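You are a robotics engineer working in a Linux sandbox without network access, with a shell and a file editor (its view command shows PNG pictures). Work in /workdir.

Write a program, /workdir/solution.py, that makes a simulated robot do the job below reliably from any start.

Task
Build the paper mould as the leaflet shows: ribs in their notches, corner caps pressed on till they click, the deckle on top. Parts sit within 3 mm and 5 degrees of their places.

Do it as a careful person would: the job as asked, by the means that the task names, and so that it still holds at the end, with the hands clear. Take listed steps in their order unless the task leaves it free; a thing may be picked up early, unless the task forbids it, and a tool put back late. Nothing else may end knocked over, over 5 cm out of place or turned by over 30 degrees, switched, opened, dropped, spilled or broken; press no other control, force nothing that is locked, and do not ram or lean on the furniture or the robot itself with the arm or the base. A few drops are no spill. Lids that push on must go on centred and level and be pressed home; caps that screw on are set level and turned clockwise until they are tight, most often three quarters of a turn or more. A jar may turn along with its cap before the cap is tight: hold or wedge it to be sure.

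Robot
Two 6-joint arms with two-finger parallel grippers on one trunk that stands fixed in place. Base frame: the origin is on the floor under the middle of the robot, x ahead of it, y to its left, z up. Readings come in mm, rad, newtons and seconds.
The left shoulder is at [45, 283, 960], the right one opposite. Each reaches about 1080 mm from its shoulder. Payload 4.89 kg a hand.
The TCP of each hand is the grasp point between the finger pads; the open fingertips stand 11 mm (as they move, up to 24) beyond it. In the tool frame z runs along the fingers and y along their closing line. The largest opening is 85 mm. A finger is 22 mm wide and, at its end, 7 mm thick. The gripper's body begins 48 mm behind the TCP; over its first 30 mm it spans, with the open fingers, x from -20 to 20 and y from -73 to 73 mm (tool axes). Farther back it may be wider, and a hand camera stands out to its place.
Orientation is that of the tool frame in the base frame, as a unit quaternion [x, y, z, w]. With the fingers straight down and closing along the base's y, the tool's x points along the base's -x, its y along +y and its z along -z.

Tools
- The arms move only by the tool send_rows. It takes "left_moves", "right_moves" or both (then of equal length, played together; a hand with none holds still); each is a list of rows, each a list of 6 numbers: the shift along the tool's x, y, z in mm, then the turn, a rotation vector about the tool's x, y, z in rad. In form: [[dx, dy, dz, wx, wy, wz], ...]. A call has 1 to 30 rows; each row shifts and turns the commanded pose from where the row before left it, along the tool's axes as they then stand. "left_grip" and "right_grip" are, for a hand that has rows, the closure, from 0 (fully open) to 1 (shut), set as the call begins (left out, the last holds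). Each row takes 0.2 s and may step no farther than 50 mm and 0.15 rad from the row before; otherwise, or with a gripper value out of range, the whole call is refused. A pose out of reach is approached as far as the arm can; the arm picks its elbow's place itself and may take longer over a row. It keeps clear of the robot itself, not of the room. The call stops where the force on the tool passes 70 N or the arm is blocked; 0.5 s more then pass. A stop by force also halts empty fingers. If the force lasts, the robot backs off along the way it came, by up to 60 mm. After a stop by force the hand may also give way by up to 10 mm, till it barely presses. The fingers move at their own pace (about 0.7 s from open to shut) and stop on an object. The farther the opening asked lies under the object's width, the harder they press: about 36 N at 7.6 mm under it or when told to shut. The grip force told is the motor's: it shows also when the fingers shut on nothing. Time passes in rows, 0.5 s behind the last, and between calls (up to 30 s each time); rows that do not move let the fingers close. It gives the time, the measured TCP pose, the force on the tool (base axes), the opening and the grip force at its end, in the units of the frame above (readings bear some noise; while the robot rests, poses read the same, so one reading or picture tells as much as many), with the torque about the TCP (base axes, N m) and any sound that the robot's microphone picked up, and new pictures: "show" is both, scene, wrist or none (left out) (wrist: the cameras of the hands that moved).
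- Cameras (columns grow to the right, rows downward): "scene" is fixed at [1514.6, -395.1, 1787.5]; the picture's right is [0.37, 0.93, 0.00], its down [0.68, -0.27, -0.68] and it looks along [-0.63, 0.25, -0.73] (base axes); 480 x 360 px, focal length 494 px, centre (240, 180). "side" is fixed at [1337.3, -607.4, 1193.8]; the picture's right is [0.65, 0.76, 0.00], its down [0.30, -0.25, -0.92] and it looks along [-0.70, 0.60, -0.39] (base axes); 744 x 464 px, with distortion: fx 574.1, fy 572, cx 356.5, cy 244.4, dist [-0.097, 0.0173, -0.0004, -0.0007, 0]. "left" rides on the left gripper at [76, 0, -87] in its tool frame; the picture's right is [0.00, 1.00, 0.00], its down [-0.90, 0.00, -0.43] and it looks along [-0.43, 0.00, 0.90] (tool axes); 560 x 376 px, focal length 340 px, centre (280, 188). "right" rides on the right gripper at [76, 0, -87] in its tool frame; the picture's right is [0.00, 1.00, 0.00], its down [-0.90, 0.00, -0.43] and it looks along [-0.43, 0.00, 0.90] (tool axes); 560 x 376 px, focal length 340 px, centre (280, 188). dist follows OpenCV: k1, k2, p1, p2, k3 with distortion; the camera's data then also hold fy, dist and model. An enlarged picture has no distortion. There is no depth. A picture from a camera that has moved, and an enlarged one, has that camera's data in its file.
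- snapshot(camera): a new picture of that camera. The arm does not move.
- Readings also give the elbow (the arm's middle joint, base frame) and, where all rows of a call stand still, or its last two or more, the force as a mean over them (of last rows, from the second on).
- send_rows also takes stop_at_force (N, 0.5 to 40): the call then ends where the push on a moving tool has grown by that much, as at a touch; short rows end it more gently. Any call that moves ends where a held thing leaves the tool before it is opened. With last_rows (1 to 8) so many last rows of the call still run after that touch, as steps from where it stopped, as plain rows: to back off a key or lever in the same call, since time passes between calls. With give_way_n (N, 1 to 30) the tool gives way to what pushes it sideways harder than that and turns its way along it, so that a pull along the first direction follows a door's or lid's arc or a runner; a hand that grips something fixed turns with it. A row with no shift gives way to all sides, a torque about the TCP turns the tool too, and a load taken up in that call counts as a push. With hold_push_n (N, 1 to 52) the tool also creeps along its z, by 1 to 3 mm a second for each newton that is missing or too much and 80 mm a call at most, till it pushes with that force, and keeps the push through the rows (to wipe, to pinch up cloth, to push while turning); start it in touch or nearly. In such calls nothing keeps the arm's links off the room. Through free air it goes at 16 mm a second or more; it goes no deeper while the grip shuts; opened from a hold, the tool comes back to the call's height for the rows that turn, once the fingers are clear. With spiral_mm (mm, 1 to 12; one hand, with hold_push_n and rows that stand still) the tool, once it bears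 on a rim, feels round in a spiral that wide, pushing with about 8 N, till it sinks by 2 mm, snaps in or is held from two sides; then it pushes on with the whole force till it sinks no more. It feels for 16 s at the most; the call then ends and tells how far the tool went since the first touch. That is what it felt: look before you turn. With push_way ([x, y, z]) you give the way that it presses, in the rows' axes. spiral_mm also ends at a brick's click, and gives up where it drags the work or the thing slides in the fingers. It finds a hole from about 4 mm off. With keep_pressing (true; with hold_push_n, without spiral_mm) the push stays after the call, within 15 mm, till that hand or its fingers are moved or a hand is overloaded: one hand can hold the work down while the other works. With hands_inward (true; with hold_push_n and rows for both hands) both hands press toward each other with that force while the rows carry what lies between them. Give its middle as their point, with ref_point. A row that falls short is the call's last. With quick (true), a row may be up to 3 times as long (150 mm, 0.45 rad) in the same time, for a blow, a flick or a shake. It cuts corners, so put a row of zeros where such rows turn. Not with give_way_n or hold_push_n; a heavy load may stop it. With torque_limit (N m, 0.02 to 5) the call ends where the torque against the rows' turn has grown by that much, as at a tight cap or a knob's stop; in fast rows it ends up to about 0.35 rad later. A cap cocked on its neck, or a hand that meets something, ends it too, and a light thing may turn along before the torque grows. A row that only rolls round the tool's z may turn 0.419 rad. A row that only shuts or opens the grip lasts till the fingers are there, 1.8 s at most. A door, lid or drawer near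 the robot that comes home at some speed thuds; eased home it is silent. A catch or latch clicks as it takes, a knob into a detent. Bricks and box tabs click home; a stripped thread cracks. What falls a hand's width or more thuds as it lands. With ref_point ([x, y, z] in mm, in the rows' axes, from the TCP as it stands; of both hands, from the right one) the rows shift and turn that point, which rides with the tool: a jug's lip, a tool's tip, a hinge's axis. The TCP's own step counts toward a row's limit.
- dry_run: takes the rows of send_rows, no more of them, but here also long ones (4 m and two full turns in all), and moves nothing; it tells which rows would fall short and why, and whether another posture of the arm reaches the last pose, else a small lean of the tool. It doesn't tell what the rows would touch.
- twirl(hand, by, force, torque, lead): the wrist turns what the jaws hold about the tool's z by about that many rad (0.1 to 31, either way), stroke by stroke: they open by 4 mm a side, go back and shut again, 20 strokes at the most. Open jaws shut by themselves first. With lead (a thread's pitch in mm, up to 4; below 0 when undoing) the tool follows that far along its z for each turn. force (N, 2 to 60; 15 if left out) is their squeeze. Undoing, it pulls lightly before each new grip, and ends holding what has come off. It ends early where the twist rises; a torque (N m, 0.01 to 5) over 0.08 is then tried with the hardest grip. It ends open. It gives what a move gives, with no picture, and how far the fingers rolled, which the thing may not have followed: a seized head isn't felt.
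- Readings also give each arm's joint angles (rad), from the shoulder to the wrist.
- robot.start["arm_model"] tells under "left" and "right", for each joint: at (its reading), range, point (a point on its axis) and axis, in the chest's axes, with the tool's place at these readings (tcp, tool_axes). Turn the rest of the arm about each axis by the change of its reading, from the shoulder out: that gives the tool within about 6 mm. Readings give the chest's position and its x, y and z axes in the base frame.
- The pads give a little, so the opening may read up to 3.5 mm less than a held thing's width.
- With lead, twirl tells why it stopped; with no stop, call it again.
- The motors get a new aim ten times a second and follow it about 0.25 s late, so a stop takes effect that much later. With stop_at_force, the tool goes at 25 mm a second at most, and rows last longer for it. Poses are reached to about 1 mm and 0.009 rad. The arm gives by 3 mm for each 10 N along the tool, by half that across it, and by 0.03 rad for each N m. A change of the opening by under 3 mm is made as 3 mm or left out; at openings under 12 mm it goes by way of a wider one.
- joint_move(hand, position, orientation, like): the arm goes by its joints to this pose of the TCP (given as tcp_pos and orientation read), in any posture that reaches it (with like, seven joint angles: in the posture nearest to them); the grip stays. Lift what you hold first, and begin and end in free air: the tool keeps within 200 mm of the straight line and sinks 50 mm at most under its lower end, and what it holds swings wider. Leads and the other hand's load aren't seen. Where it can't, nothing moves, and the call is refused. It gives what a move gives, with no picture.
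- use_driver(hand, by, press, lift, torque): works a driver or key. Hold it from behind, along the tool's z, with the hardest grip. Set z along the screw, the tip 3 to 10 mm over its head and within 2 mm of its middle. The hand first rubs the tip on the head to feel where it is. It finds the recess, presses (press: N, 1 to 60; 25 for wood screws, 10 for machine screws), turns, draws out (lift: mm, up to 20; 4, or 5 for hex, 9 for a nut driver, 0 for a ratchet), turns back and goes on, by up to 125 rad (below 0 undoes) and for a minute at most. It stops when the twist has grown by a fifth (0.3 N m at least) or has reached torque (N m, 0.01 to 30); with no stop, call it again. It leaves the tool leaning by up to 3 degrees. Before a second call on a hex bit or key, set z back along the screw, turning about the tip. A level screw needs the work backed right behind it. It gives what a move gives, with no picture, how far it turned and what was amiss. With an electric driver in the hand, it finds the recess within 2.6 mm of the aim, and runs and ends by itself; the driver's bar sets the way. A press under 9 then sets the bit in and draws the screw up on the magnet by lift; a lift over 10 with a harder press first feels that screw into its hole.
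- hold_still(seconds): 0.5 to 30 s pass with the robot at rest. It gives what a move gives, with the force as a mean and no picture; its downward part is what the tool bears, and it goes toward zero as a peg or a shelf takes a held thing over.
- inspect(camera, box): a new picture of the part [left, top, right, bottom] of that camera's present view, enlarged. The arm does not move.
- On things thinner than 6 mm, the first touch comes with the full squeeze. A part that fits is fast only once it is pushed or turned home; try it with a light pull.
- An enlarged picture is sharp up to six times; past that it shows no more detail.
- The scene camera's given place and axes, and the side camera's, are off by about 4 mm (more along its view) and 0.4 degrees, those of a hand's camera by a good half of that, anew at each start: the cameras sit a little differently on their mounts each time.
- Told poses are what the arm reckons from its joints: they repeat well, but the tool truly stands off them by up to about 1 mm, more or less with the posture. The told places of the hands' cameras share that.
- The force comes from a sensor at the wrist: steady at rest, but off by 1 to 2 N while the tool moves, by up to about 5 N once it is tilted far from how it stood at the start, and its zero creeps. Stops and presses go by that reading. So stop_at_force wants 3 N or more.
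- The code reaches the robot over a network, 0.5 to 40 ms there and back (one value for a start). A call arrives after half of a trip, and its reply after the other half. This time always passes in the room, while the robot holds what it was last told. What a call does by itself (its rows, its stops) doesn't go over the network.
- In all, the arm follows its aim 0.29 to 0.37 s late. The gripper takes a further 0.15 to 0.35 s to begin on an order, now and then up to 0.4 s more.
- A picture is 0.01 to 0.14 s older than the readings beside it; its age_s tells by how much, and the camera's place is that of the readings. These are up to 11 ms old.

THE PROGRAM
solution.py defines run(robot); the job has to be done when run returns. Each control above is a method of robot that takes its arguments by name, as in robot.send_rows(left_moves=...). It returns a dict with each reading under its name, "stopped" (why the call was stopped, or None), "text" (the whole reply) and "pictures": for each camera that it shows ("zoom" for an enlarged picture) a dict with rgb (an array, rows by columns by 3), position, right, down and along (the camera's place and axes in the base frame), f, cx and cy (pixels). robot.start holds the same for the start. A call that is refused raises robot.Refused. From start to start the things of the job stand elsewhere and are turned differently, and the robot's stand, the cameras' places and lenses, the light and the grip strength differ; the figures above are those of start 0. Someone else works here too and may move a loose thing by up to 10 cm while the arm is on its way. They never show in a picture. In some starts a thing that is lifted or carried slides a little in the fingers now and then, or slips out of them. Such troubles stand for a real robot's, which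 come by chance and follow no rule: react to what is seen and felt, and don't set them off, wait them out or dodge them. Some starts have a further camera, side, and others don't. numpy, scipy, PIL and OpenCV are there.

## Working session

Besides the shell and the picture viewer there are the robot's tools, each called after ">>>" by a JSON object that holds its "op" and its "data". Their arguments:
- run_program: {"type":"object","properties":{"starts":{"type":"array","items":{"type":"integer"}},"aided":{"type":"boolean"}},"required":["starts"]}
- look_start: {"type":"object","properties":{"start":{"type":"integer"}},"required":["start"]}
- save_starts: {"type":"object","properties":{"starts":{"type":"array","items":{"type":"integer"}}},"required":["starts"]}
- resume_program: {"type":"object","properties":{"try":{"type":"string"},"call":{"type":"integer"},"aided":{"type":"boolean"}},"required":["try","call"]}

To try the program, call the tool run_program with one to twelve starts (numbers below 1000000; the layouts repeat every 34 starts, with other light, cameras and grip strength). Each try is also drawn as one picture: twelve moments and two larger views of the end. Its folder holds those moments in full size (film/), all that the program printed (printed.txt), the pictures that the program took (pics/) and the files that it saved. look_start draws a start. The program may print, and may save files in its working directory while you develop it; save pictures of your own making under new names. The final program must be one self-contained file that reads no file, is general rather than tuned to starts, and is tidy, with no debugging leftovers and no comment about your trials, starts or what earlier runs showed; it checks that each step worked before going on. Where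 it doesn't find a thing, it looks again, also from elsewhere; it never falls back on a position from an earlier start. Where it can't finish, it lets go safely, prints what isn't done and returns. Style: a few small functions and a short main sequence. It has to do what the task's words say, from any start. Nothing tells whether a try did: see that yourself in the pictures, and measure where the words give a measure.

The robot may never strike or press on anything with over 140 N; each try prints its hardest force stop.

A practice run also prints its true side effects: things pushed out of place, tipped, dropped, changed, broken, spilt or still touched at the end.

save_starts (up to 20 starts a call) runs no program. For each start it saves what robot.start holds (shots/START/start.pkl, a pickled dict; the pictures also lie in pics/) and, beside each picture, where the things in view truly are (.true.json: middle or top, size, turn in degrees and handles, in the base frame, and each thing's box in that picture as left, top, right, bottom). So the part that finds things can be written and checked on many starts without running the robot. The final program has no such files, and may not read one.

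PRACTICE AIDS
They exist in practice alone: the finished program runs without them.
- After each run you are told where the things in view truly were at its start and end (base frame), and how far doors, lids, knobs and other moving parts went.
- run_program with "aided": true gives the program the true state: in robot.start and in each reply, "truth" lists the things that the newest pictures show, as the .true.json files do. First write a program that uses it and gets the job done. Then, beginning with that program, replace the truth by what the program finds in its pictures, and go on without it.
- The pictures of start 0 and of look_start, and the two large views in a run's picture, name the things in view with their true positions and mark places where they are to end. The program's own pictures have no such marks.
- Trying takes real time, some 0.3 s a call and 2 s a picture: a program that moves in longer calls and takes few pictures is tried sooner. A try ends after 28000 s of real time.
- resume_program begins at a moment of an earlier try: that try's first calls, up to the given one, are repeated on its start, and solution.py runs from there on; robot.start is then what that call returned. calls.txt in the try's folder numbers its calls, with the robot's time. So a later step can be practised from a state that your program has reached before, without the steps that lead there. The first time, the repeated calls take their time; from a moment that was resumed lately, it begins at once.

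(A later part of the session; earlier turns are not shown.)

```bash
cd /workdir && wc -l src/*.py dev/*.py && cat src/a_geom.py src/b_fit.py
```

```text
  208 src/a_geom.py
  163 src/b_fit.py
  147 src/b_gfind.py
  187 src/c_arm.py
  170 src/d_bench.py
  269 src/e_handle.py
  215 src/f_main.py
   56 dev/base.py
    7 dev/calls.py
   26 dev/dbg.py
   20 dev/fake.py
   10 dev/lay.py
   18 dev/mont.py
   33 dev/p1.py
   43 dev/p2.py
   24 dev/p3.py
   17 dev/p4.py
   35 dev/p5.py
   13 dev/p6.py
   40 dev/p7.py
   17 dev/rec.py
   21 dev/rv.py
   14 dev/sum.py
    6 dev/sv.py
   14 dev/t1.py
   25 dev/t2.py
   26 dev/t3.py
   22 dev/t4.py
   21 dev/t5.py
   18 dev/t6.py
   20 dev/t7.py
   11 dev/t8.py
   53 dev/wrap.py
 1969 total
"""Builds the paper mould: two side rails, two end rails, four ribs, screen, four caps, deckle.

All parts are found with the hand cameras. Before a part is set down, it and its seat are measured
in the same pictures, so that the errors of arm and camera cancel. Units: mm, rad, N.
"""
import itertools
from functools import partial

import cv2
import numpy as np
from scipy.spatial.transform import Rotation

UP = np.array([0.0, 0.0, 1.0])


class Trouble(Exception):
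    """A step did not work out."""


# ---------------------------------------------------------------- poses (4 x 4 matrices)

def shifted(x=0.0, y=0.0, z=0.0):
    pose = np.eye(4)
    pose[:3, 3] = x, y, z
    return pose


def turned(x=0.0, y=0.0, z=0.0):
    pose = np.eye(4)
    pose[:3, :3] = Rotation.from_rotvec([x, y, z]).as_matrix()
    return pose


def stepped(step):
    """The pose of a shift and a rotation vector."""
    return shifted(*step[:3]) @ turned(*step[3:])


def step_between(a, b):
    """The shift and rotation vector, in a's axes, that lead from a to b."""
    d = np.linalg.inv(a) @ b
    return np.r_[d[:3, 3], Rotation.from_matrix(d[:3, :3]).as_rotvec()]


def lying(x, y, z, yaw):
    return shifted(x, y, z) @ turned(z=yaw)


def raised(pose, height):
    return shifted(z=height) @ pose


def yaw_of(pose):
    return np.arctan2(pose[1, 0], pose[0, 0])


def levelled(pose):
    return lying(*pose[:3, 3], yaw_of(pose))


def apply(pose, points):
    """The points as moved by the pose, or by each of several poses."""
    moved = np.asarray(points, float) @ np.swapaxes(pose[..., :3, :3], -1, -2)
    return moved + (pose[:3, 3] if pose.ndim == 2 else pose[:, None, :3, 3])


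def unit(v):
    return v / np.maximum(np.linalg.norm(v, axis=-1, keepdims=True), 1e-9)


FINGERS_DOWN = turned(y=np.pi)


# ---------------------------------------------------------------- shapes of the parts

def box(x0, x1, y0, y1, z0, z1):
    return np.array([[x0, y0, z0], [x1, y1, z1]], float)


def box_distance(points, boxes):
    """Distance of each point to the nearest box, negative inside."""
    out = np.maximum(boxes[:, 0] - points[..., None, :], points[..., None, :] - boxes[:, 1])
    return (np.linalg.norm(np.maximum(out, 0), axis=-1) + np.minimum(out.max(-1), 0)).min(-1)


class Shape:
    """A solid made of boxes and upright posts (x, y, radius, foot, top), with rims (x, y, z, radius).

    Its origin is under its middle and its length lies along x.
    """

    def __init__(self, boxes=(), posts=(), rims=()):
        self.posts = list(posts)
        self.boxes = np.array(boxes, float).reshape(-1, 2, 3)
        cores = [box(x - r, x + r, y - r, y + r, z0, z1) for x, y, r, z0, z1 in posts]
        self.solid = np.array(list(boxes) + cores)
        self.half = np.abs(self.solid[:, :, :2]).max((0, 1))
        edges = [self._box_edges(b) for b in self.boxes] + [self._rim_edges(*rim) for rim in rims]
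        self.edges = np.vstack(edges)
        self.rank = (np.arange(len(self.edges)) * 0.618034) % 1

    def _box_edges(self, b):
        """Points and directions, a millimetre apart, where this box gives the solid an edge."""
        found = []
        for axis, i, j in itertools.product(range(3), (0, 1), (0, 1)):
            u, v = (axis + 1) % 3, (axis + 2) % 3
            along = np.arange(b[0, axis] + 1, b[1, axis] - 0.9)
            edge = np.zeros((len(along), 6))
            edge[:, axis], edge[:, u], edge[:, v], edge[:, 3 + axis] = along, b[i, u], b[j, v], 1
            around = [s * np.eye(3)[u] + t * np.eye(3)[v] for s in (-0.1, 0.1) for t in (-0.1, 0.1)]
            filled = sum(box_distance(edge[:, :3] + d, self.boxes) <= 0 for d in around)
            found.append(edge[filled == 1])
        return np.vstack(found)

    @staticmethod
    def _rim_edges(x, y, z, radius):
        a = np.linspace(0, 2 * np.pi, int(12 * radius), endpoint=False)
        c, s = np.cos(a), np.sin(a)
        return np.c_[x + radius * c, y + radius * s, z + 0 * a, -s, c, 0 * a]

    def outline(self, eye, density):
        """That share of the edge points, with the flanks and near feet of the posts as seen from the eye."""
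        found = [self.edges[self.rank < density]]
        for x, y, radius, z0, z1 in self.posts:
            to_eye = eye[:2] - (x, y)
            off = np.linalg.norm(to_eye)
            if off > 4 * radius:
                foot = self._rim_edges(x, y, z0, radius)[::int(np.ceil(1.5 / density))]
                found.append(foot[(foot[:, :2] - (x, y)) @ to_eye > 0.3 * radius * off])
                z = np.arange(z0 + 1, z1 - 0.5, 0.7 / min(density, 1))
                for side in (-1, 1):
                    a = np.arctan2(to_eye[1], to_eye[0]) + side * np.arccos(radius / off)
                    flank = np.tile([x + radius * np.cos(a), y + radius * np.sin(a), 0, 0, 0, 1], (len(z), 1))
                    flank[:, 2] = z
                    found.append(flank)
        return np.vstack(found)


PIN_X, PIN_Y = 94.0, 69.0
CORNERS = [(sx * PIN_X, sy * PIN_Y) for sx in (-1, 1) for sy in (-1, 1)]
NOTCHES = (-51.0, -17.0, 17.0, 51.0)
NOTCH_FLOOR, FRAME_HEIGHT, PIN_TOP, SCREEN_THICKNESS = 8.0, 22.0, 34.0, 2.5
MAT_THICKNESS, REST_HEIGHT = 2.0, 16.0


def side_rail_shape():
    """Its notches open towards +y."""
    cuts = [-82.5] + [x + d for x in NOTCHES for d in (-4.4, 4.4)] + [82.5]
    teeth = [box(a, b, -1, 11, NOTCH_FLOOR, 22) for a, b in zip(cuts[::2], cuts[1::2])]
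    body = [box(-82.5, 82.5, -11, -1, 0, 22), box(-82.5, 82.5, -1, 11, 0, NOTCH_FLOOR),
            box(-105, -82.5, -11, 11, 0, 11), box(82.5, 105, -11, 11, 0, 11)]
    return Shape(body + teeth, posts=[(x, 0, 3, 11, 31) for x in (-PIN_X, PIN_X)],
                 rims=[(x, 0, PIN_TOP, 1.8) for x in (-PIN_X, PIN_X)])


SHAPES = {
    "mat": Shape([box(-125, 125, -100, 100, MAT_THICKNESS - 0.7, MAT_THICKNESS)]),
    "screen": Shape([box(-105, 105, -80, 80, 0, SCREEN_THICKNESS)],
                    rims=[(x, y, SCREEN_THICKNESS, 3.5) for x, y in CORNERS]),
    "deckle": Shape([box(-105, 105, -80, -58, 0, 13), box(-105, 105, 58, 80, 0, 13),
                     box(-105, -83, -58, 58, 0, 13), box(83, 105, -58, 58, 0, 13)],
                    rims=[(x, y, 13, 7.5) for x, y in CORNERS]),
    "side rail": side_rail_shape(),
    "end rail": Shape([box(-80, 80, -11, 11, 11, 22), box(-57.5, 57.5, -11, 11, 0, 11)],
                      rims=[(x, 0, 22, 3.5) for x in (-PIN_Y, PIN_Y)]),
    "rib": Shape([box(-68.5, 68.5, -4, 4, 0, 14)]),
    "cap": Shape(posts=[(0, 0, 6.5, 0, 11)], rims=[(0, 0, 15.5, 4.0)]),
}


class Thing:
    def __init__(self, kind, pose):
        self.kind, self.shape, self.pose = kind, SHAPES[kind], pose

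    @property
    def place(self):
        return self.pose[:3, 3]

    @property
    def radius(self):
        return np.linalg.norm(self.shape.half)

    @property
    def outline(self):
        """Points along its edges."""
        return apply(self.pose, self.shape.edges[self.shape.rank < max(0.1, 12 / len(self.shape.rank)), :3])

    def distance(self, points):
        return box_distance(apply(np.linalg.inv(self.pose), points), self.shape.solid)

    def plan_distance(self, points):
        """Distance as seen from above."""
        return box_distance(apply(np.linalg.inv(levelled(self.pose)), points)[..., :2], self.shape.solid[:, :, :2])


def fingertip_reach(gap):
    """How far the fingertips stand beyond the TCP at this opening."""
    return np.interp(gap, [0, 22, 34, 50, 68, 85], [24, 24, 23, 20.6, 16.7, 11])


def finger_boxes(gap):
    """Pads, finger backs and knuckles in the tool's frame."""
    tip, y = fingertip_reach(gap), gap / 2
    one = np.array([box(-11, 11, y, y + 8, tip - 38, tip), box(-8, 8, y, y + 15, tip - 44, tip - 5),
                    box(-15, 15, y, y + 29, -60, tip - 40)])
    other = one.copy()
    other[:, :, 1] = -one[:, ::-1, 1]
    return np.vstack([one, other])


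# ---------------------------------------------------------------- fitting shapes to pictures

def camera_pose(picture):
    pose = shifted(*picture["position"])
    axes = np.column_stack([picture[k] for k in ("right", "down", "along")])
    pose[:3, :3] = Rotation.from_matrix(axes).as_matrix()
    return pose


class View:
    """A picture from a hand's camera, with the tool's pose and opening at that time."""

    def __init__(self, picture, arm):
        self.arm, self.tool, self.gap = arm, arm.pose, arm.gap
        self.f, self.centre = picture["f"], np.array([picture["cx"], picture["cy"]]) - 0.5
        self.rgb = cv2.GaussianBlur(np.asarray(picture["rgb"], np.float32), (0, 0), 0.8)
        self.size = np.array(self.rgb.shape[1::-1])

    @property
    def camera(self):
        return self.tool @ self.arm.mount

    def project(self, points):
        local = apply(np.linalg.inv(self.camera), points)
        return self.centre + self.f * local[..., :2] / np.maximum(local[..., 2:], 1.0)

    def inside(self, pixels, margin=0.0):
        return np.all((pixels >= margin) & (pixels <= self.size - 1 - margin), axis=-1)

    def hides(self, pose, boxes, points):
        """Which points lie behind these boxes."""
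        back = np.linalg.inv(pose)
        eye, ends = apply(back, self.camera[:3, 3]), apply(back, points)
        rays = (ends - eye) * (1 - 0.3 / np.linalg.norm(ends - eye, axis=1, keepdims=True)) + 1e-9
        a, b = (boxes[:, 0] - eye) / rays[:, None], (boxes[:, 1] - eye) / rays[:, None]
        near, far = np.minimum(a, b).max(2), np.maximum(a, b).min(2)
        return ((near < far) & (near < 1) & (far > 0)).any(1)

    def behind_fingers(self, points, margin=1.0):
        return self.hides(self.tool, finger_boxes(self.gap) + [[-margin], [margin]], points)

    def shows(self, points, things):
        """Which points are in the picture, hidden neither by the fingers nor by these things."""
        shown = self.inside(self.project(points), 4) & ~self.behind_fingers(points)
        for thing in things:
            if shown.any() and np.linalg.norm(points - thing.place, axis=1).min() < thing.radius + 70:
                shown[shown] = ~self.hides(thing.pose, thing.shape.solid + [[-0.9], [0.9]], points[shown])
        return shown

    def colours(self, pixels):
        maps = np.float32(pixels).reshape(len(pixels), -1, 2)
        return cv2.remap(self.rgb, maps[..., 0], maps[..., 1], cv2.INTER_LINEAR, borderMode=cv2.BORDER_REPLICATE)


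class Edges:
    """The edge points of a thing that one view shows, and the picture's contrast across them."""

    def __init__(self, thing, view, others=()):
        self.thing, self.view = thing, view
        eye = apply(np.linalg.inv(thing.pose), view.camera[:3, 3])
        edges = thing.shape.outline(eye, view.f / np.linalg.norm(eye) / 4)
        edges = edges[view.shows(apply(thing.pose, edges[:, :3]), [other for other in others if other is not thing])]
        hidden = view.hides(thing.pose, thing.shape.boxes, apply(thing.pose, edges[:, :3]))
        self.points, self.ways = edges[~hidden, :3], edges[~hidden, 3:]

    def measure(self, reach, pivot=None):
        """Samples the contrast up to reach (mm) either side, and how the edges move with the poses."""
        view, pivot = self.view, self.thing.pose if pivot is None else pivot
        to_camera = np.linalg.inv(view.camera) @ self.thing.pose
        local = apply(to_camera, self.points)
        planes = np.cross(local, self.ways @ to_camera[:3, :3].T)
        planes /= np.linalg.norm(planes[:, :2], axis=1, keepdims=True)
        normals, push = planes[:, :2], planes * view.f / local[:, 2:]
        self.by_mount = -np.c_[push, np.cross(local, push)]
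        to_pivot = np.linalg.inv(pivot) @ view.camera
        push = push @ to_pivot[:3, :3].T
        self.by_pose = np.c_[push, np.cross(apply(to_pivot, local), push)]
        self.scale = view.f / np.median(local[:, 2])
        self.reach = max(2.5, reach * self.scale)
        self.offsets = np.arange(-int(self.reach) - 2, int(self.reach) + 3.0)
        line = view.project(apply(self.thing.pose, self.points))[:, None] + self.offsets[:, None] * normals[:, None]
        along = normals[:, None, ::-1] * [1.3, -1.3]
        colour = sum(view.colours(line + k * along) for k in (-1, 0, 1)) / 3
        slope = np.gradient(colour, axis=1)
        grey = slope.mean(2, keepdims=True)
        change = np.sqrt(grey[..., 0] ** 2 + 1.5 * ((slope - grey) ** 2).sum(2))
        self.contrast = change / (40 + colour.mean((1, 2))[:, None])

    def nearest(self):
        """For each point, the offset (px) of the likeliest edge in the picture and its weight."""
        c = self.contrast
        left, mid, right = c[:, :-2], c[:, 1:-1], c[:, 2:]
        worth = ((mid >= left) & (mid > right)) * mid * np.exp(-1.5 * (self.offsets[1:-1] / self.reach) ** 2)
        at = np.arange(len(c)), worth.argmax(1)
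        fraction = (right[at] - left[at]) / np.maximum(4 * mid[at] - 2 * left[at] - 2 * right[at], 1e-6)
        weight = (worth[at] > 0) * mid[at] ** 2 / (mid[at] ** 2 + 0.03 ** 2)
        return self.offsets[1:-1][at[1]] + np.clip(fraction, -1, 1), weight

    def equations(self):
        offset, weight = self.nearest()
        weight = weight / (1 + (offset / max(0.7, 0.4 * self.reach)) ** 2) ** 2
        return offset, weight * min(0.3, 45 / len(weight))

    def score(self, steps, blur):
        """How much contrast the edges would meet after each of these steps of the pose."""
        c = cv2.dilate(np.float32(self.contrast ** 2 / (self.contrast ** 2 + 0.05 ** 2)),
                       np.ones((1, 2 * int(blur * self.scale) + 1), np.uint8))
        at = np.rint(np.float32(steps) @ np.float32(self.by_pose.T) - self.offsets[0]).astype(np.int32)
        return c[np.arange(len(c)), np.clip(at, 0, len(self.offsets) - 1)].sum(1)


def edges_in(things, views, others):
    found = [Edges(thing, view, others) for thing in things for view in views]
    return [e for e in found if len(e.points) >= 6]


def support(edges):
    """The share of the edge points that have an edge in the picture just where they should."""
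    shares = []
    for e in edges:
        e.measure(0.5)
        offset, weight = e.nearest()
        shares.append((weight > 0.2) & (np.abs(offset) < max(0.9, 0.35 * e.scale)))
    return float(np.concatenate(shares).mean()) if shares else 0.0


def move_together(things, step):
    """Moves the things as one body, by a step in the first one's axes."""
    change = things[0].pose @ stepped(step) @ np.linalg.inv(things[0].pose)
    for thing in things:
        thing.pose = change @ thing.pose


def search(things, views, others, reach, axes=(0, 1, 5)):
    """Moves the things as one, by up to reach along or about these axes, to where they fit best."""
    edges = edges_in(things, views, others)
    if not edges:
        return
    steps = np.zeros((13 ** len(axes), 6))
    steps[:, axes] = list(itertools.product(np.linspace(-reach, reach, 13), repeat=len(axes)))
    worth = 1 - 0.02 * (steps ** 2).sum(1) / reach ** 2
    steps[:, 3:] /= max(things[0].radius, 40)
    for e in edges:
        e.measure(2 * reach, things[0].pose)
    worth *= sum(e.score(steps, reach / 10) for e in edges)
    move_together(things, steps[worth.argmax()])


def fit(things, views, others, spread, reaches=(1.5, 1.0, 0.6, 0.4)):
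    """Refines the pose of things that move as one, known to within spread; gives the support."""
    edges, start = edges_in(things, views, others), things[0].pose
    prior = np.diag(1 / np.square(spread))
    for reach in reaches if edges else ():
        lhs, rhs = prior.copy(), -prior @ step_between(start, things[0].pose)
        for e in edges:
            e.measure(reach, things[0].pose)
            offset, weight = e.equations()
            lhs += e.by_pose.T * weight @ e.by_pose
            rhs += e.by_pose.T * weight @ offset
        move_together(things, np.linalg.solve(lhs, rhs))
    return support(edges)
```

```bash
cd /workdir && cat src/b_gfind.py src/c_arm.py
```

```text
def calibrate(things, views, others=(), reaches=(12, 9, 7, 5, 3, 2, 1.5, 1, 1)):
    """Adjusts the cameras' mounts together with the poses of these level things."""
    arms = list(dict.fromkeys(view.arm for view in views))
    spread = np.concatenate([[3, 3, 3, 0.006, 0.006, 0.006]] * len(arms) + [[9, 9, 5, 0.001, 0.001, 0.1]] * len(things))
    edges = edges_in(things, views, others)
    starts = [arm.told_mount for arm in arms] + [thing.pose for thing in things]
    for reach in reaches:
        poses = [arm.mount for arm in arms] + [thing.pose for thing in things]
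        lhs = np.diag(1 / spread ** 2)
        rhs = -lhs @ np.concatenate([step_between(a, b) for a, b in zip(starts, poses)])
        for e in edges:
            e.measure(reach)
            offset, weight = e.equations()
            effect = np.zeros((len(offset), len(poses), 6))
            effect[:, arms.index(e.view.arm)] = e.by_mount
            effect[:, len(arms) + things.index(e.thing)] = e.by_pose
            effect = effect.reshape(len(offset), -1)
            lhs += 0.6 * effect.T * weight @ effect
            rhs += 0.6 * effect.T * weight @ offset
        steps = np.linalg.solve(lhs, rhs).reshape(-1, 6)
        for arm, step in zip(arms, steps):
            arm.mount = arm.mount @ stepped(step)
        for thing, step in zip(things, steps[len(arms):]):
            thing.pose = thing.pose @ stepped(step)
    return support(edges)


# ---------------------------------------------------------------- finding things on the table

def warmth(colours):
    return (colours[..., 0] - colours[..., 2]) / (colours[..., 0] + colours[..., 2] + 0.15)


def ramp(values, low, high):
    return np.clip((values - low) / (high - low), 0, 1)


def is_table(colours):
    return ramp(warmth(colours), 0.09, 0.04) * ramp(colours[..., 1], 0.4, 0.6)


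def is_mat(colours):
    return ramp(colours[..., 1], 0.85, 0.7) * ramp(warmth(colours), 0.22, 0.16)


def is_paper(colours):
    return ramp(colours[..., 0], 1.1, 1.3) * ramp(warmth(colours), 0.08, 0.12) * ramp(warmth(colours), 0.28, 0.24)


def is_part(colours):
    return ramp(warmth(colours), 0.14, 0.26)


class Plan:
    """A level slice of the room, coloured from several views (1, 1, 1 is the table's blue)."""

    CELL = 2.0

    def __init__(self, views, centre, half):
        x, y = np.meshgrid(*[np.arange(c - h, c + h, self.CELL) for c, h in zip(centre, half)])
        self.points = np.dstack([x, y, np.full_like(x, centre[2])])
        self.layers = []
        for view in views:
            pixels = view.project(self.points)
            seen = view.inside(pixels)
            seen[seen] = ~view.behind_fingers(self.points[seen], 4.0)
            self.layers.append((seen, view.colours(pixels) / view.arm.table_blue))

    def field(self, test):
        """How well each cell passes the colour test in most of the views that show it."""
        values = np.sort([np.where(seen, test(colours), 2) for seen, colours in self.layers], axis=0)
        rank = ((values < 2).sum(0) * 0.3).astype(int)
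        return np.float32(np.take_along_axis(values, rank[None], 0)[0] % 2)

    def matches(self, pattern, radius, inner, outer, count, sweep=np.pi):
        """The best places (score, x, y, yaw) for a pattern, which tells where each field should be high."""
        size = int((radius + 10) / self.CELL)
        cells = np.dstack(np.meshgrid(*[np.arange(-size, size + 1) * self.CELL] * 2))
        turns = np.linspace(-sweep / 2, sweep / 2, max(1, int(sweep * radius / 5)), endpoint=False)
        best, turn, found = np.zeros_like(inner), np.zeros_like(inner), []
        for yaw in turns:
            under, around = (cv2.filter2D(field, -1, k / k.sum(), borderType=cv2.BORDER_CONSTANT)
                             for field, k in zip((inner, outer), np.float32(pattern(cells @ turned(z=yaw)[:2, :2]))))
            turn[under * around ** 2 > best] = yaw
            best = np.maximum(best, under * around ** 2)
        for _ in range(count):
            at = np.unravel_index(best.argmax(), best.shape)
            found.append((best[at], *self.points[at][:2], turn[at]))
            local = (self.points - self.points[at]) @ turned(z=turn[at])[:3, :2]
            best[np.hypot(local[..., 0] / (10 + radius), local[..., 1] / 10) < 1] = 0
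        return found


def outline_pattern(boxes):
    def pattern(cells):
        off = box_distance(cells, boxes[:, :, :2])
        ends = 1 + 2 * (np.abs(cells[..., 0]) > boxes[:, 1, 0].max() - 8)
        return ramp(off, 0, -2) * ends, ramp(off, 1, 3) * ramp(off, 9, 7) * ends
    return pattern


def leaflet_pattern(cells):
    """Paper along the leaflet's lower edge, with table before it and beside it."""
    x, y = np.abs(cells[..., 0]), cells[..., 1]
    return (x < 210) & (y > 0) & (y < 24), ((x < 210) & (y < 0) & (y > -8)) | ((x > 220) & (x < 270) & (y > 0) & (y < 24))


LYING_SPREAD = [3, 3, 1.0, 0.03, 0.008, 0.05]


def best_views(thing, views, count=3):
    """The views that show the thing nearest and most fully."""
    points = thing.outline
    shown = [(view.inside(view.project(points), 6) & ~view.behind_fingers(points)).mean() for view in views]
    worth = [share ** 2 * view.f / np.linalg.norm(view.camera[:3, 3] - thing.place) for share, view in zip(shown, views)]
    return [views[i] for i in np.argsort(worth)[::-1][:count] if shown[i] > 0.3]


def recognise(kind, pose, views, others):
    """Fits a part of this kind at about this pose, either way round; gives its support and the part."""
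    trials = []
    for flip in (0, np.pi) if kind == "side rail" else (0,):
        thing = Thing(kind, pose @ turned(z=flip))
        chosen = best_views(thing, views)
        search([thing], chosen, others, 3.0, (0, 1) if kind == "cap" else (0, 1, 5))
        trials.append((fit([thing], chosen, others, LYING_SPREAD, (2, 1.5, 1, 0.6)), thing))
    return max(trials, key=lambda trial: trial[0])


def find_parts(kinds, plan, views, known, table):
    """Looks in the plan for one part of each listed kind, the largest first."""
    seen, found = plan.field(is_part), []
    for kind in [kind for kind in SHAPES if kind in kinds]:
        off = np.min([thing.plan_distance(plan.points) for thing in known + found] + [seen + 99], axis=0)
        warm, free = np.float32(seen * (off > 2)), np.float32(np.maximum(1 - seen, off < 4))
        shape, wanted = SHAPES[kind], kinds.count(kind)
        places = plan.matches(outline_pattern(shape.solid), np.linalg.norm(shape.half), warm, free, wanted + 2,
                              0 if kind == "cap" else np.pi)
        height = table + (REST_HEIGHT if kind == "screen" else 0.7)
        trials = [(score, *recognise(kind, lying(x, y, height, yaw), views, known + found))
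                  for score, x, y, yaw in places if score > 0.45]
        DEBUG('trials', kind, trials)
        trials = sorted([t for t in trials if t[0] * t[1] > 0.42], key=lambda t: -t[0] * t[1])
        found += [thing for _, _, thing in trials[:wanted]]
    return found


# ---------------------------------------------------------------- the arms

UPPER_ARM, FOREARM, WRIST_OFFSET, WRIST_LINK, HAND_LENGTH = 425.0, 392.0, 134.0, 100.0, 242.0
ROLL_LIMIT = 2.95
HAND_BALLS = np.array([[0, 0, -190, 48], [0, 0, -130, 45], [0, 45, -60, 26], [0, -45, -60, 26],
                       [76, 0, -92, 26], [0, 45, -5, 18], [0, -45, -5, 18]], float)
TRAVEL_HEIGHT = 80.0


def glide(a, b, pace, long_way=False, count=1):
    """Poses from a to b, at most pace mm apart; the tool tilts and turns about the upright evenly on the way."""
    change = b @ np.linalg.inv(a)
    axis = np.cross(UP, change[:3, 2])
    tilt = unit(axis) * np.arctan2(np.linalg.norm(axis), change[2, 2])
    turn = yaw_of(turned(*-tilt) @ change)
    tilt = tilt @ turned(z=turn)[:3, :3]
    turn -= long_way * np.copysign(2 * np.pi, turn)
    way = b[:3, 3] - a[:3, 3]
    count = max(count, int(np.ceil(np.linalg.norm(way) / pace)),
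                int(np.ceil((abs(turn) + np.linalg.norm(tilt)) / min(0.14, max(pace, 12) / 200))))
    t = np.arange(1, count + 1)[:, None] / count
    poses = np.tile(np.eye(4), (count, 1, 1))
    poses[:, :3, :3] = (Rotation.from_rotvec(t * turn * UP) * Rotation.from_rotvec(t * tilt)
                        * Rotation.from_matrix(a[:3, :3])).as_matrix()
    poses[:, :3, 3] = a[:3, 3] + t * way
    return list(poses)


class Arm:
    """One arm: its readings, the pose it was last told (aim), its camera and its reach."""

    def __init__(self, bench, side):
        self.bench, self.side, self.sign = bench, side, 1 if side == "left" else -1
        start = bench.robot.start
        model = start["arm_model"][side]
        self.base = np.add(model["point"][0], start["chest position"])
        self.read(start)
        self.aim = self.pose
        tool = self.pose.copy()
        tool[:3, :3] = Rotation.from_matrix(np.transpose(model["tool_axes"])).as_matrix()
        self.told_mount = np.linalg.inv(tool) @ camera_pose(start["pictures"][side])
        self.mount = self.told_mount
        self.held = self.grip = self.origin = self.table_blue = None
        self.home, self.parked = shifted(330, self.sign * 500, bench.table + 370) @ FINGERS_DOWN, False

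    @property
    def load(self):
        """The pose of the held part."""
        return self.pose @ np.linalg.inv(self.grip)

    def read(self, reply):
        self.pose = shifted(*reply[self.side + "_tcp_pos"])
        self.pose[:3, :3] = Rotation.from_quat(reply[self.side + "_orientation"]).as_matrix()
        self.gap = reply[self.side + "_finger_gap"]
        self.force = np.array(reply[self.side + "_wrist_force"])

    def view(self, around=None, zoom=3.0):
        """Takes a picture, or an enlarged one around a point."""
        robot = self.bench.robot
        if around is None:
            picture = robot.snapshot(camera=self.side)["pictures"][self.side]
        else:
            whole = View(robot.start["pictures"][self.side], self)
            half = np.rint(whole.size / zoom / 2)
            middle = np.rint(np.clip(whole.project(around), half, whole.size - half))
            frame = [int(v) for v in np.r_[middle - half, middle + half]]
            picture = robot.inspect(camera=self.side, box=frame)["pictures"]["zoom"]
        self.pose = self.pose.copy()
        self.pose[:3, :3] = (camera_pose(picture) @ np.linalg.inv(self.told_mount))[:3, :3]
        return View(picture, self)

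    def posture(self, poses):
        """For each pose: spare reach, the last joint's angle, and the arm as balls (x, y, z, radius)."""
        poses = np.asarray(poses)
        ahead, back = poses[:, :3, 2], -poses[:, :3, 0]
        wrist = poses[:, :3, 3] - HAND_LENGTH * ahead - self.base
        inward = -self.sign * WRIST_OFFSET
        heading = (np.arctan2(wrist[:, 1], wrist[:, 0])
                   - np.arcsin(np.clip(inward / np.hypot(wrist[:, 0], wrist[:, 1]), -1, 1)))
        out = np.c_[np.cos(heading), np.sin(heading), 0 * heading]
        across = np.cross(UP, out)
        link = unit(np.cross(ahead, across))
        roll = np.arctan2((np.cross(link, back) * ahead).sum(1), (link * back).sum(1))
        end = wrist - WRIST_LINK * link - inward * across
        forward, span = (end * out).sum(1), np.linalg.norm(end, axis=1)
        lift = np.arctan2(end[:, 2], forward) + np.arccos(np.clip(
            (UPPER_ARM ** 2 + span ** 2 - FOREARM ** 2) / (2 * UPPER_ARM * span), -1, 1))
        elbow = UPPER_ARM * (np.cos(lift)[:, None] * out + np.sin(lift)[:, None] * UP)
        joints = [(elbow + (end - elbow) * t, 50) for t in (0.2, 0.4, 0.6, 0.8)]
        joints += [(end, 62), (end + inward * across, 58), (wrist, 55)]
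        balls = [np.c_[self.base + centre, np.full(len(poses), radius)] for centre, radius in joints]
        balls += [np.c_[poses[:, :3] @ np.r_[ball[:3], 1], np.full(len(poses), ball[3])] for ball in HAND_BALLS]
        spare = np.minimum(UPPER_ARM + FOREARM - span, np.minimum(span - 150, forward - 60))
        return spare, roll, np.stack(balls, 1)

    def can_take(self, poses, spare=10.0):
        """Which of these poses are in reach, with the arm clear of the leaflet and of what lies about."""
        left, roll, balls = self.posture(poses)
        low = (balls[:, :-2, 2] - balls[:, :-2, 3]).min(1) < self.bench.table + 12
        gap = (self.bench.leaflet_gap(balls[..., :3]) - balls[..., 3]).min(1)
        if self.held:
            load = Thing(self.held.kind, np.linalg.inv(self.grip)).outline
            gap = np.minimum(gap, self.bench.leaflet_gap(apply(np.asarray(poses), load)).min(1))
        return (left > spare) & (np.abs(roll) < ROLL_LIMIT) & ~low & (gap > 6)

    def leg(self, a, b, pace, long_way=False):
        """The poses from a to b, or None if the arm cannot pass through them."""
        if np.allclose(a, b) and not long_way:
            return []
        poses = glide(a, b, pace, long_way)
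        smooth = np.abs(np.diff(self.posture([a] + poses)[1])).max() < 1
        return poses if smooth and self.can_take(poses, 3).all() else None

    def stops_over(self, pose):
        """The pose lifted over the top of all parts, and further stops that are higher or nearer the shoulder."""
        top = raised(pose, max(0, self.bench.table + TRAVEL_HEIGHT - pose[2, 3]))
        inward = unit((self.base - top[:3, 3]) * [1, 1, 0])
        stops = [shifted(*tuck * inward + rise * UP) @ top for rise in (0, 80, 250) for tuck in (0, 120, 260, -120)]
        return top, [stop for stop in stops if self.leg(top, stop, 45.0) is not None]

    def route(self, goal, pace):
        """Poses that lead up, across and down to the goal, by the shortest way that the arm can take."""
        (first, outs), (last, ins) = self.stops_over(self.aim), self.stops_over(goal)
        ways = [([first, a, b, last], long_way) for a in outs for b in ins for long_way in (False, True)]
        ways.sort(key=lambda way: np.linalg.norm(np.diff(way[0], axis=0)[:, :3, 3], axis=1).sum() + 150 * way[1])
        for (_, a, b, _), long_way in ways:
            across = self.leg(a, b, pace, long_way)
            if across is not None:
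                ends = [glide(p, q, pace) if not np.allclose(p, q) else []
                        for p, q in ((self.aim, first), (first, a), (b, last), (last, goal))]
                return ends[0] + ends[1] + across + ends[2] + ends[3]
        return None

    def rows(self, poses):
        steps = [step_between(a, b) for a, b in zip([self.aim] + poses, poses)]
        return [[float(v) for v in step] for step in steps]

    def follow(self, poses, **options):
        """Plays the poses; gives the reason if a call was stopped."""
        for i in range(0, len(poses), 30):
            stopped = self.bench.send({self: poses[i:i + 30]}, **options)
            if stopped:
                return stopped
        return None

    def travel(self, goal, pace=45.0, together=False):
        """Goes to the goal over the top of all parts, once the other arm is out of the way."""
        for other in self.bench.arms:
            if other is not self and not other.parked and not together:
                other.park()
        poses = self.route(goal, pace)
        if poses is None and goal is not self.home:
            self.park()
            poses = self.route(goal, pace)
        self.parked = False
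        stopped = "it finds no way" if poses is None else self.follow(poses)
        if stopped:
            raise Trouble(f"the {self.side} arm did not get to {goal[:3, 3].round()}: {stopped}")

    def slide(self, goal, pace=20.0, **options):
        return self.follow(glide(self.aim, goal, pace), **options)

    def rise(self, height, pace=20.0, **options):
        return self.slide(raised(self.aim, height), pace, **options)

    def set_gap(self, gap):
        self.bench.send({self: [self.aim]}, **{self.side + "_grip": float(np.clip(1 - gap / 85, 0, 1))})

    def park(self):
        self.travel(self.home, together=True)
        self.parked = True

    def outlook(self, point, distance, towards=UP):
        """The best pose from which the camera sees the point from about this way, and its cost."""
        looks = []
        for lean, way, roll in itertools.product((0, 0.2, 0.44, 0.7), range(8), range(12)):
            if lean or not way:
                camera = turned(*(lean * np.array([np.cos(way * np.pi / 4), np.sin(way * np.pi / 4), 0])))
                looks.append(camera @ turned(z=roll * np.pi / 6) @ FINGERS_DOWN @ shifted(z=-distance))
        looks = shifted(*point) @ turned(*np.cross(UP, towards)) @ np.array(looks)
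        poses = looks @ np.linalg.inv(self.mount)
        change = Rotation.from_matrix(self.aim[:3, :3].T @ poses[:, :3, :3]).magnitude()
        cost = np.arccos(np.clip(-looks[:, :3, 2] @ towards, -1, 1)) + 0.08 * change + 0.4 * (1 + poses[:, 2, 2])
        cost[~self.can_take(poses, 15) | (poses[:, 2, 3] < self.bench.table + 85)] = np.inf
        return poses[cost.argmin()], cost.min()
```

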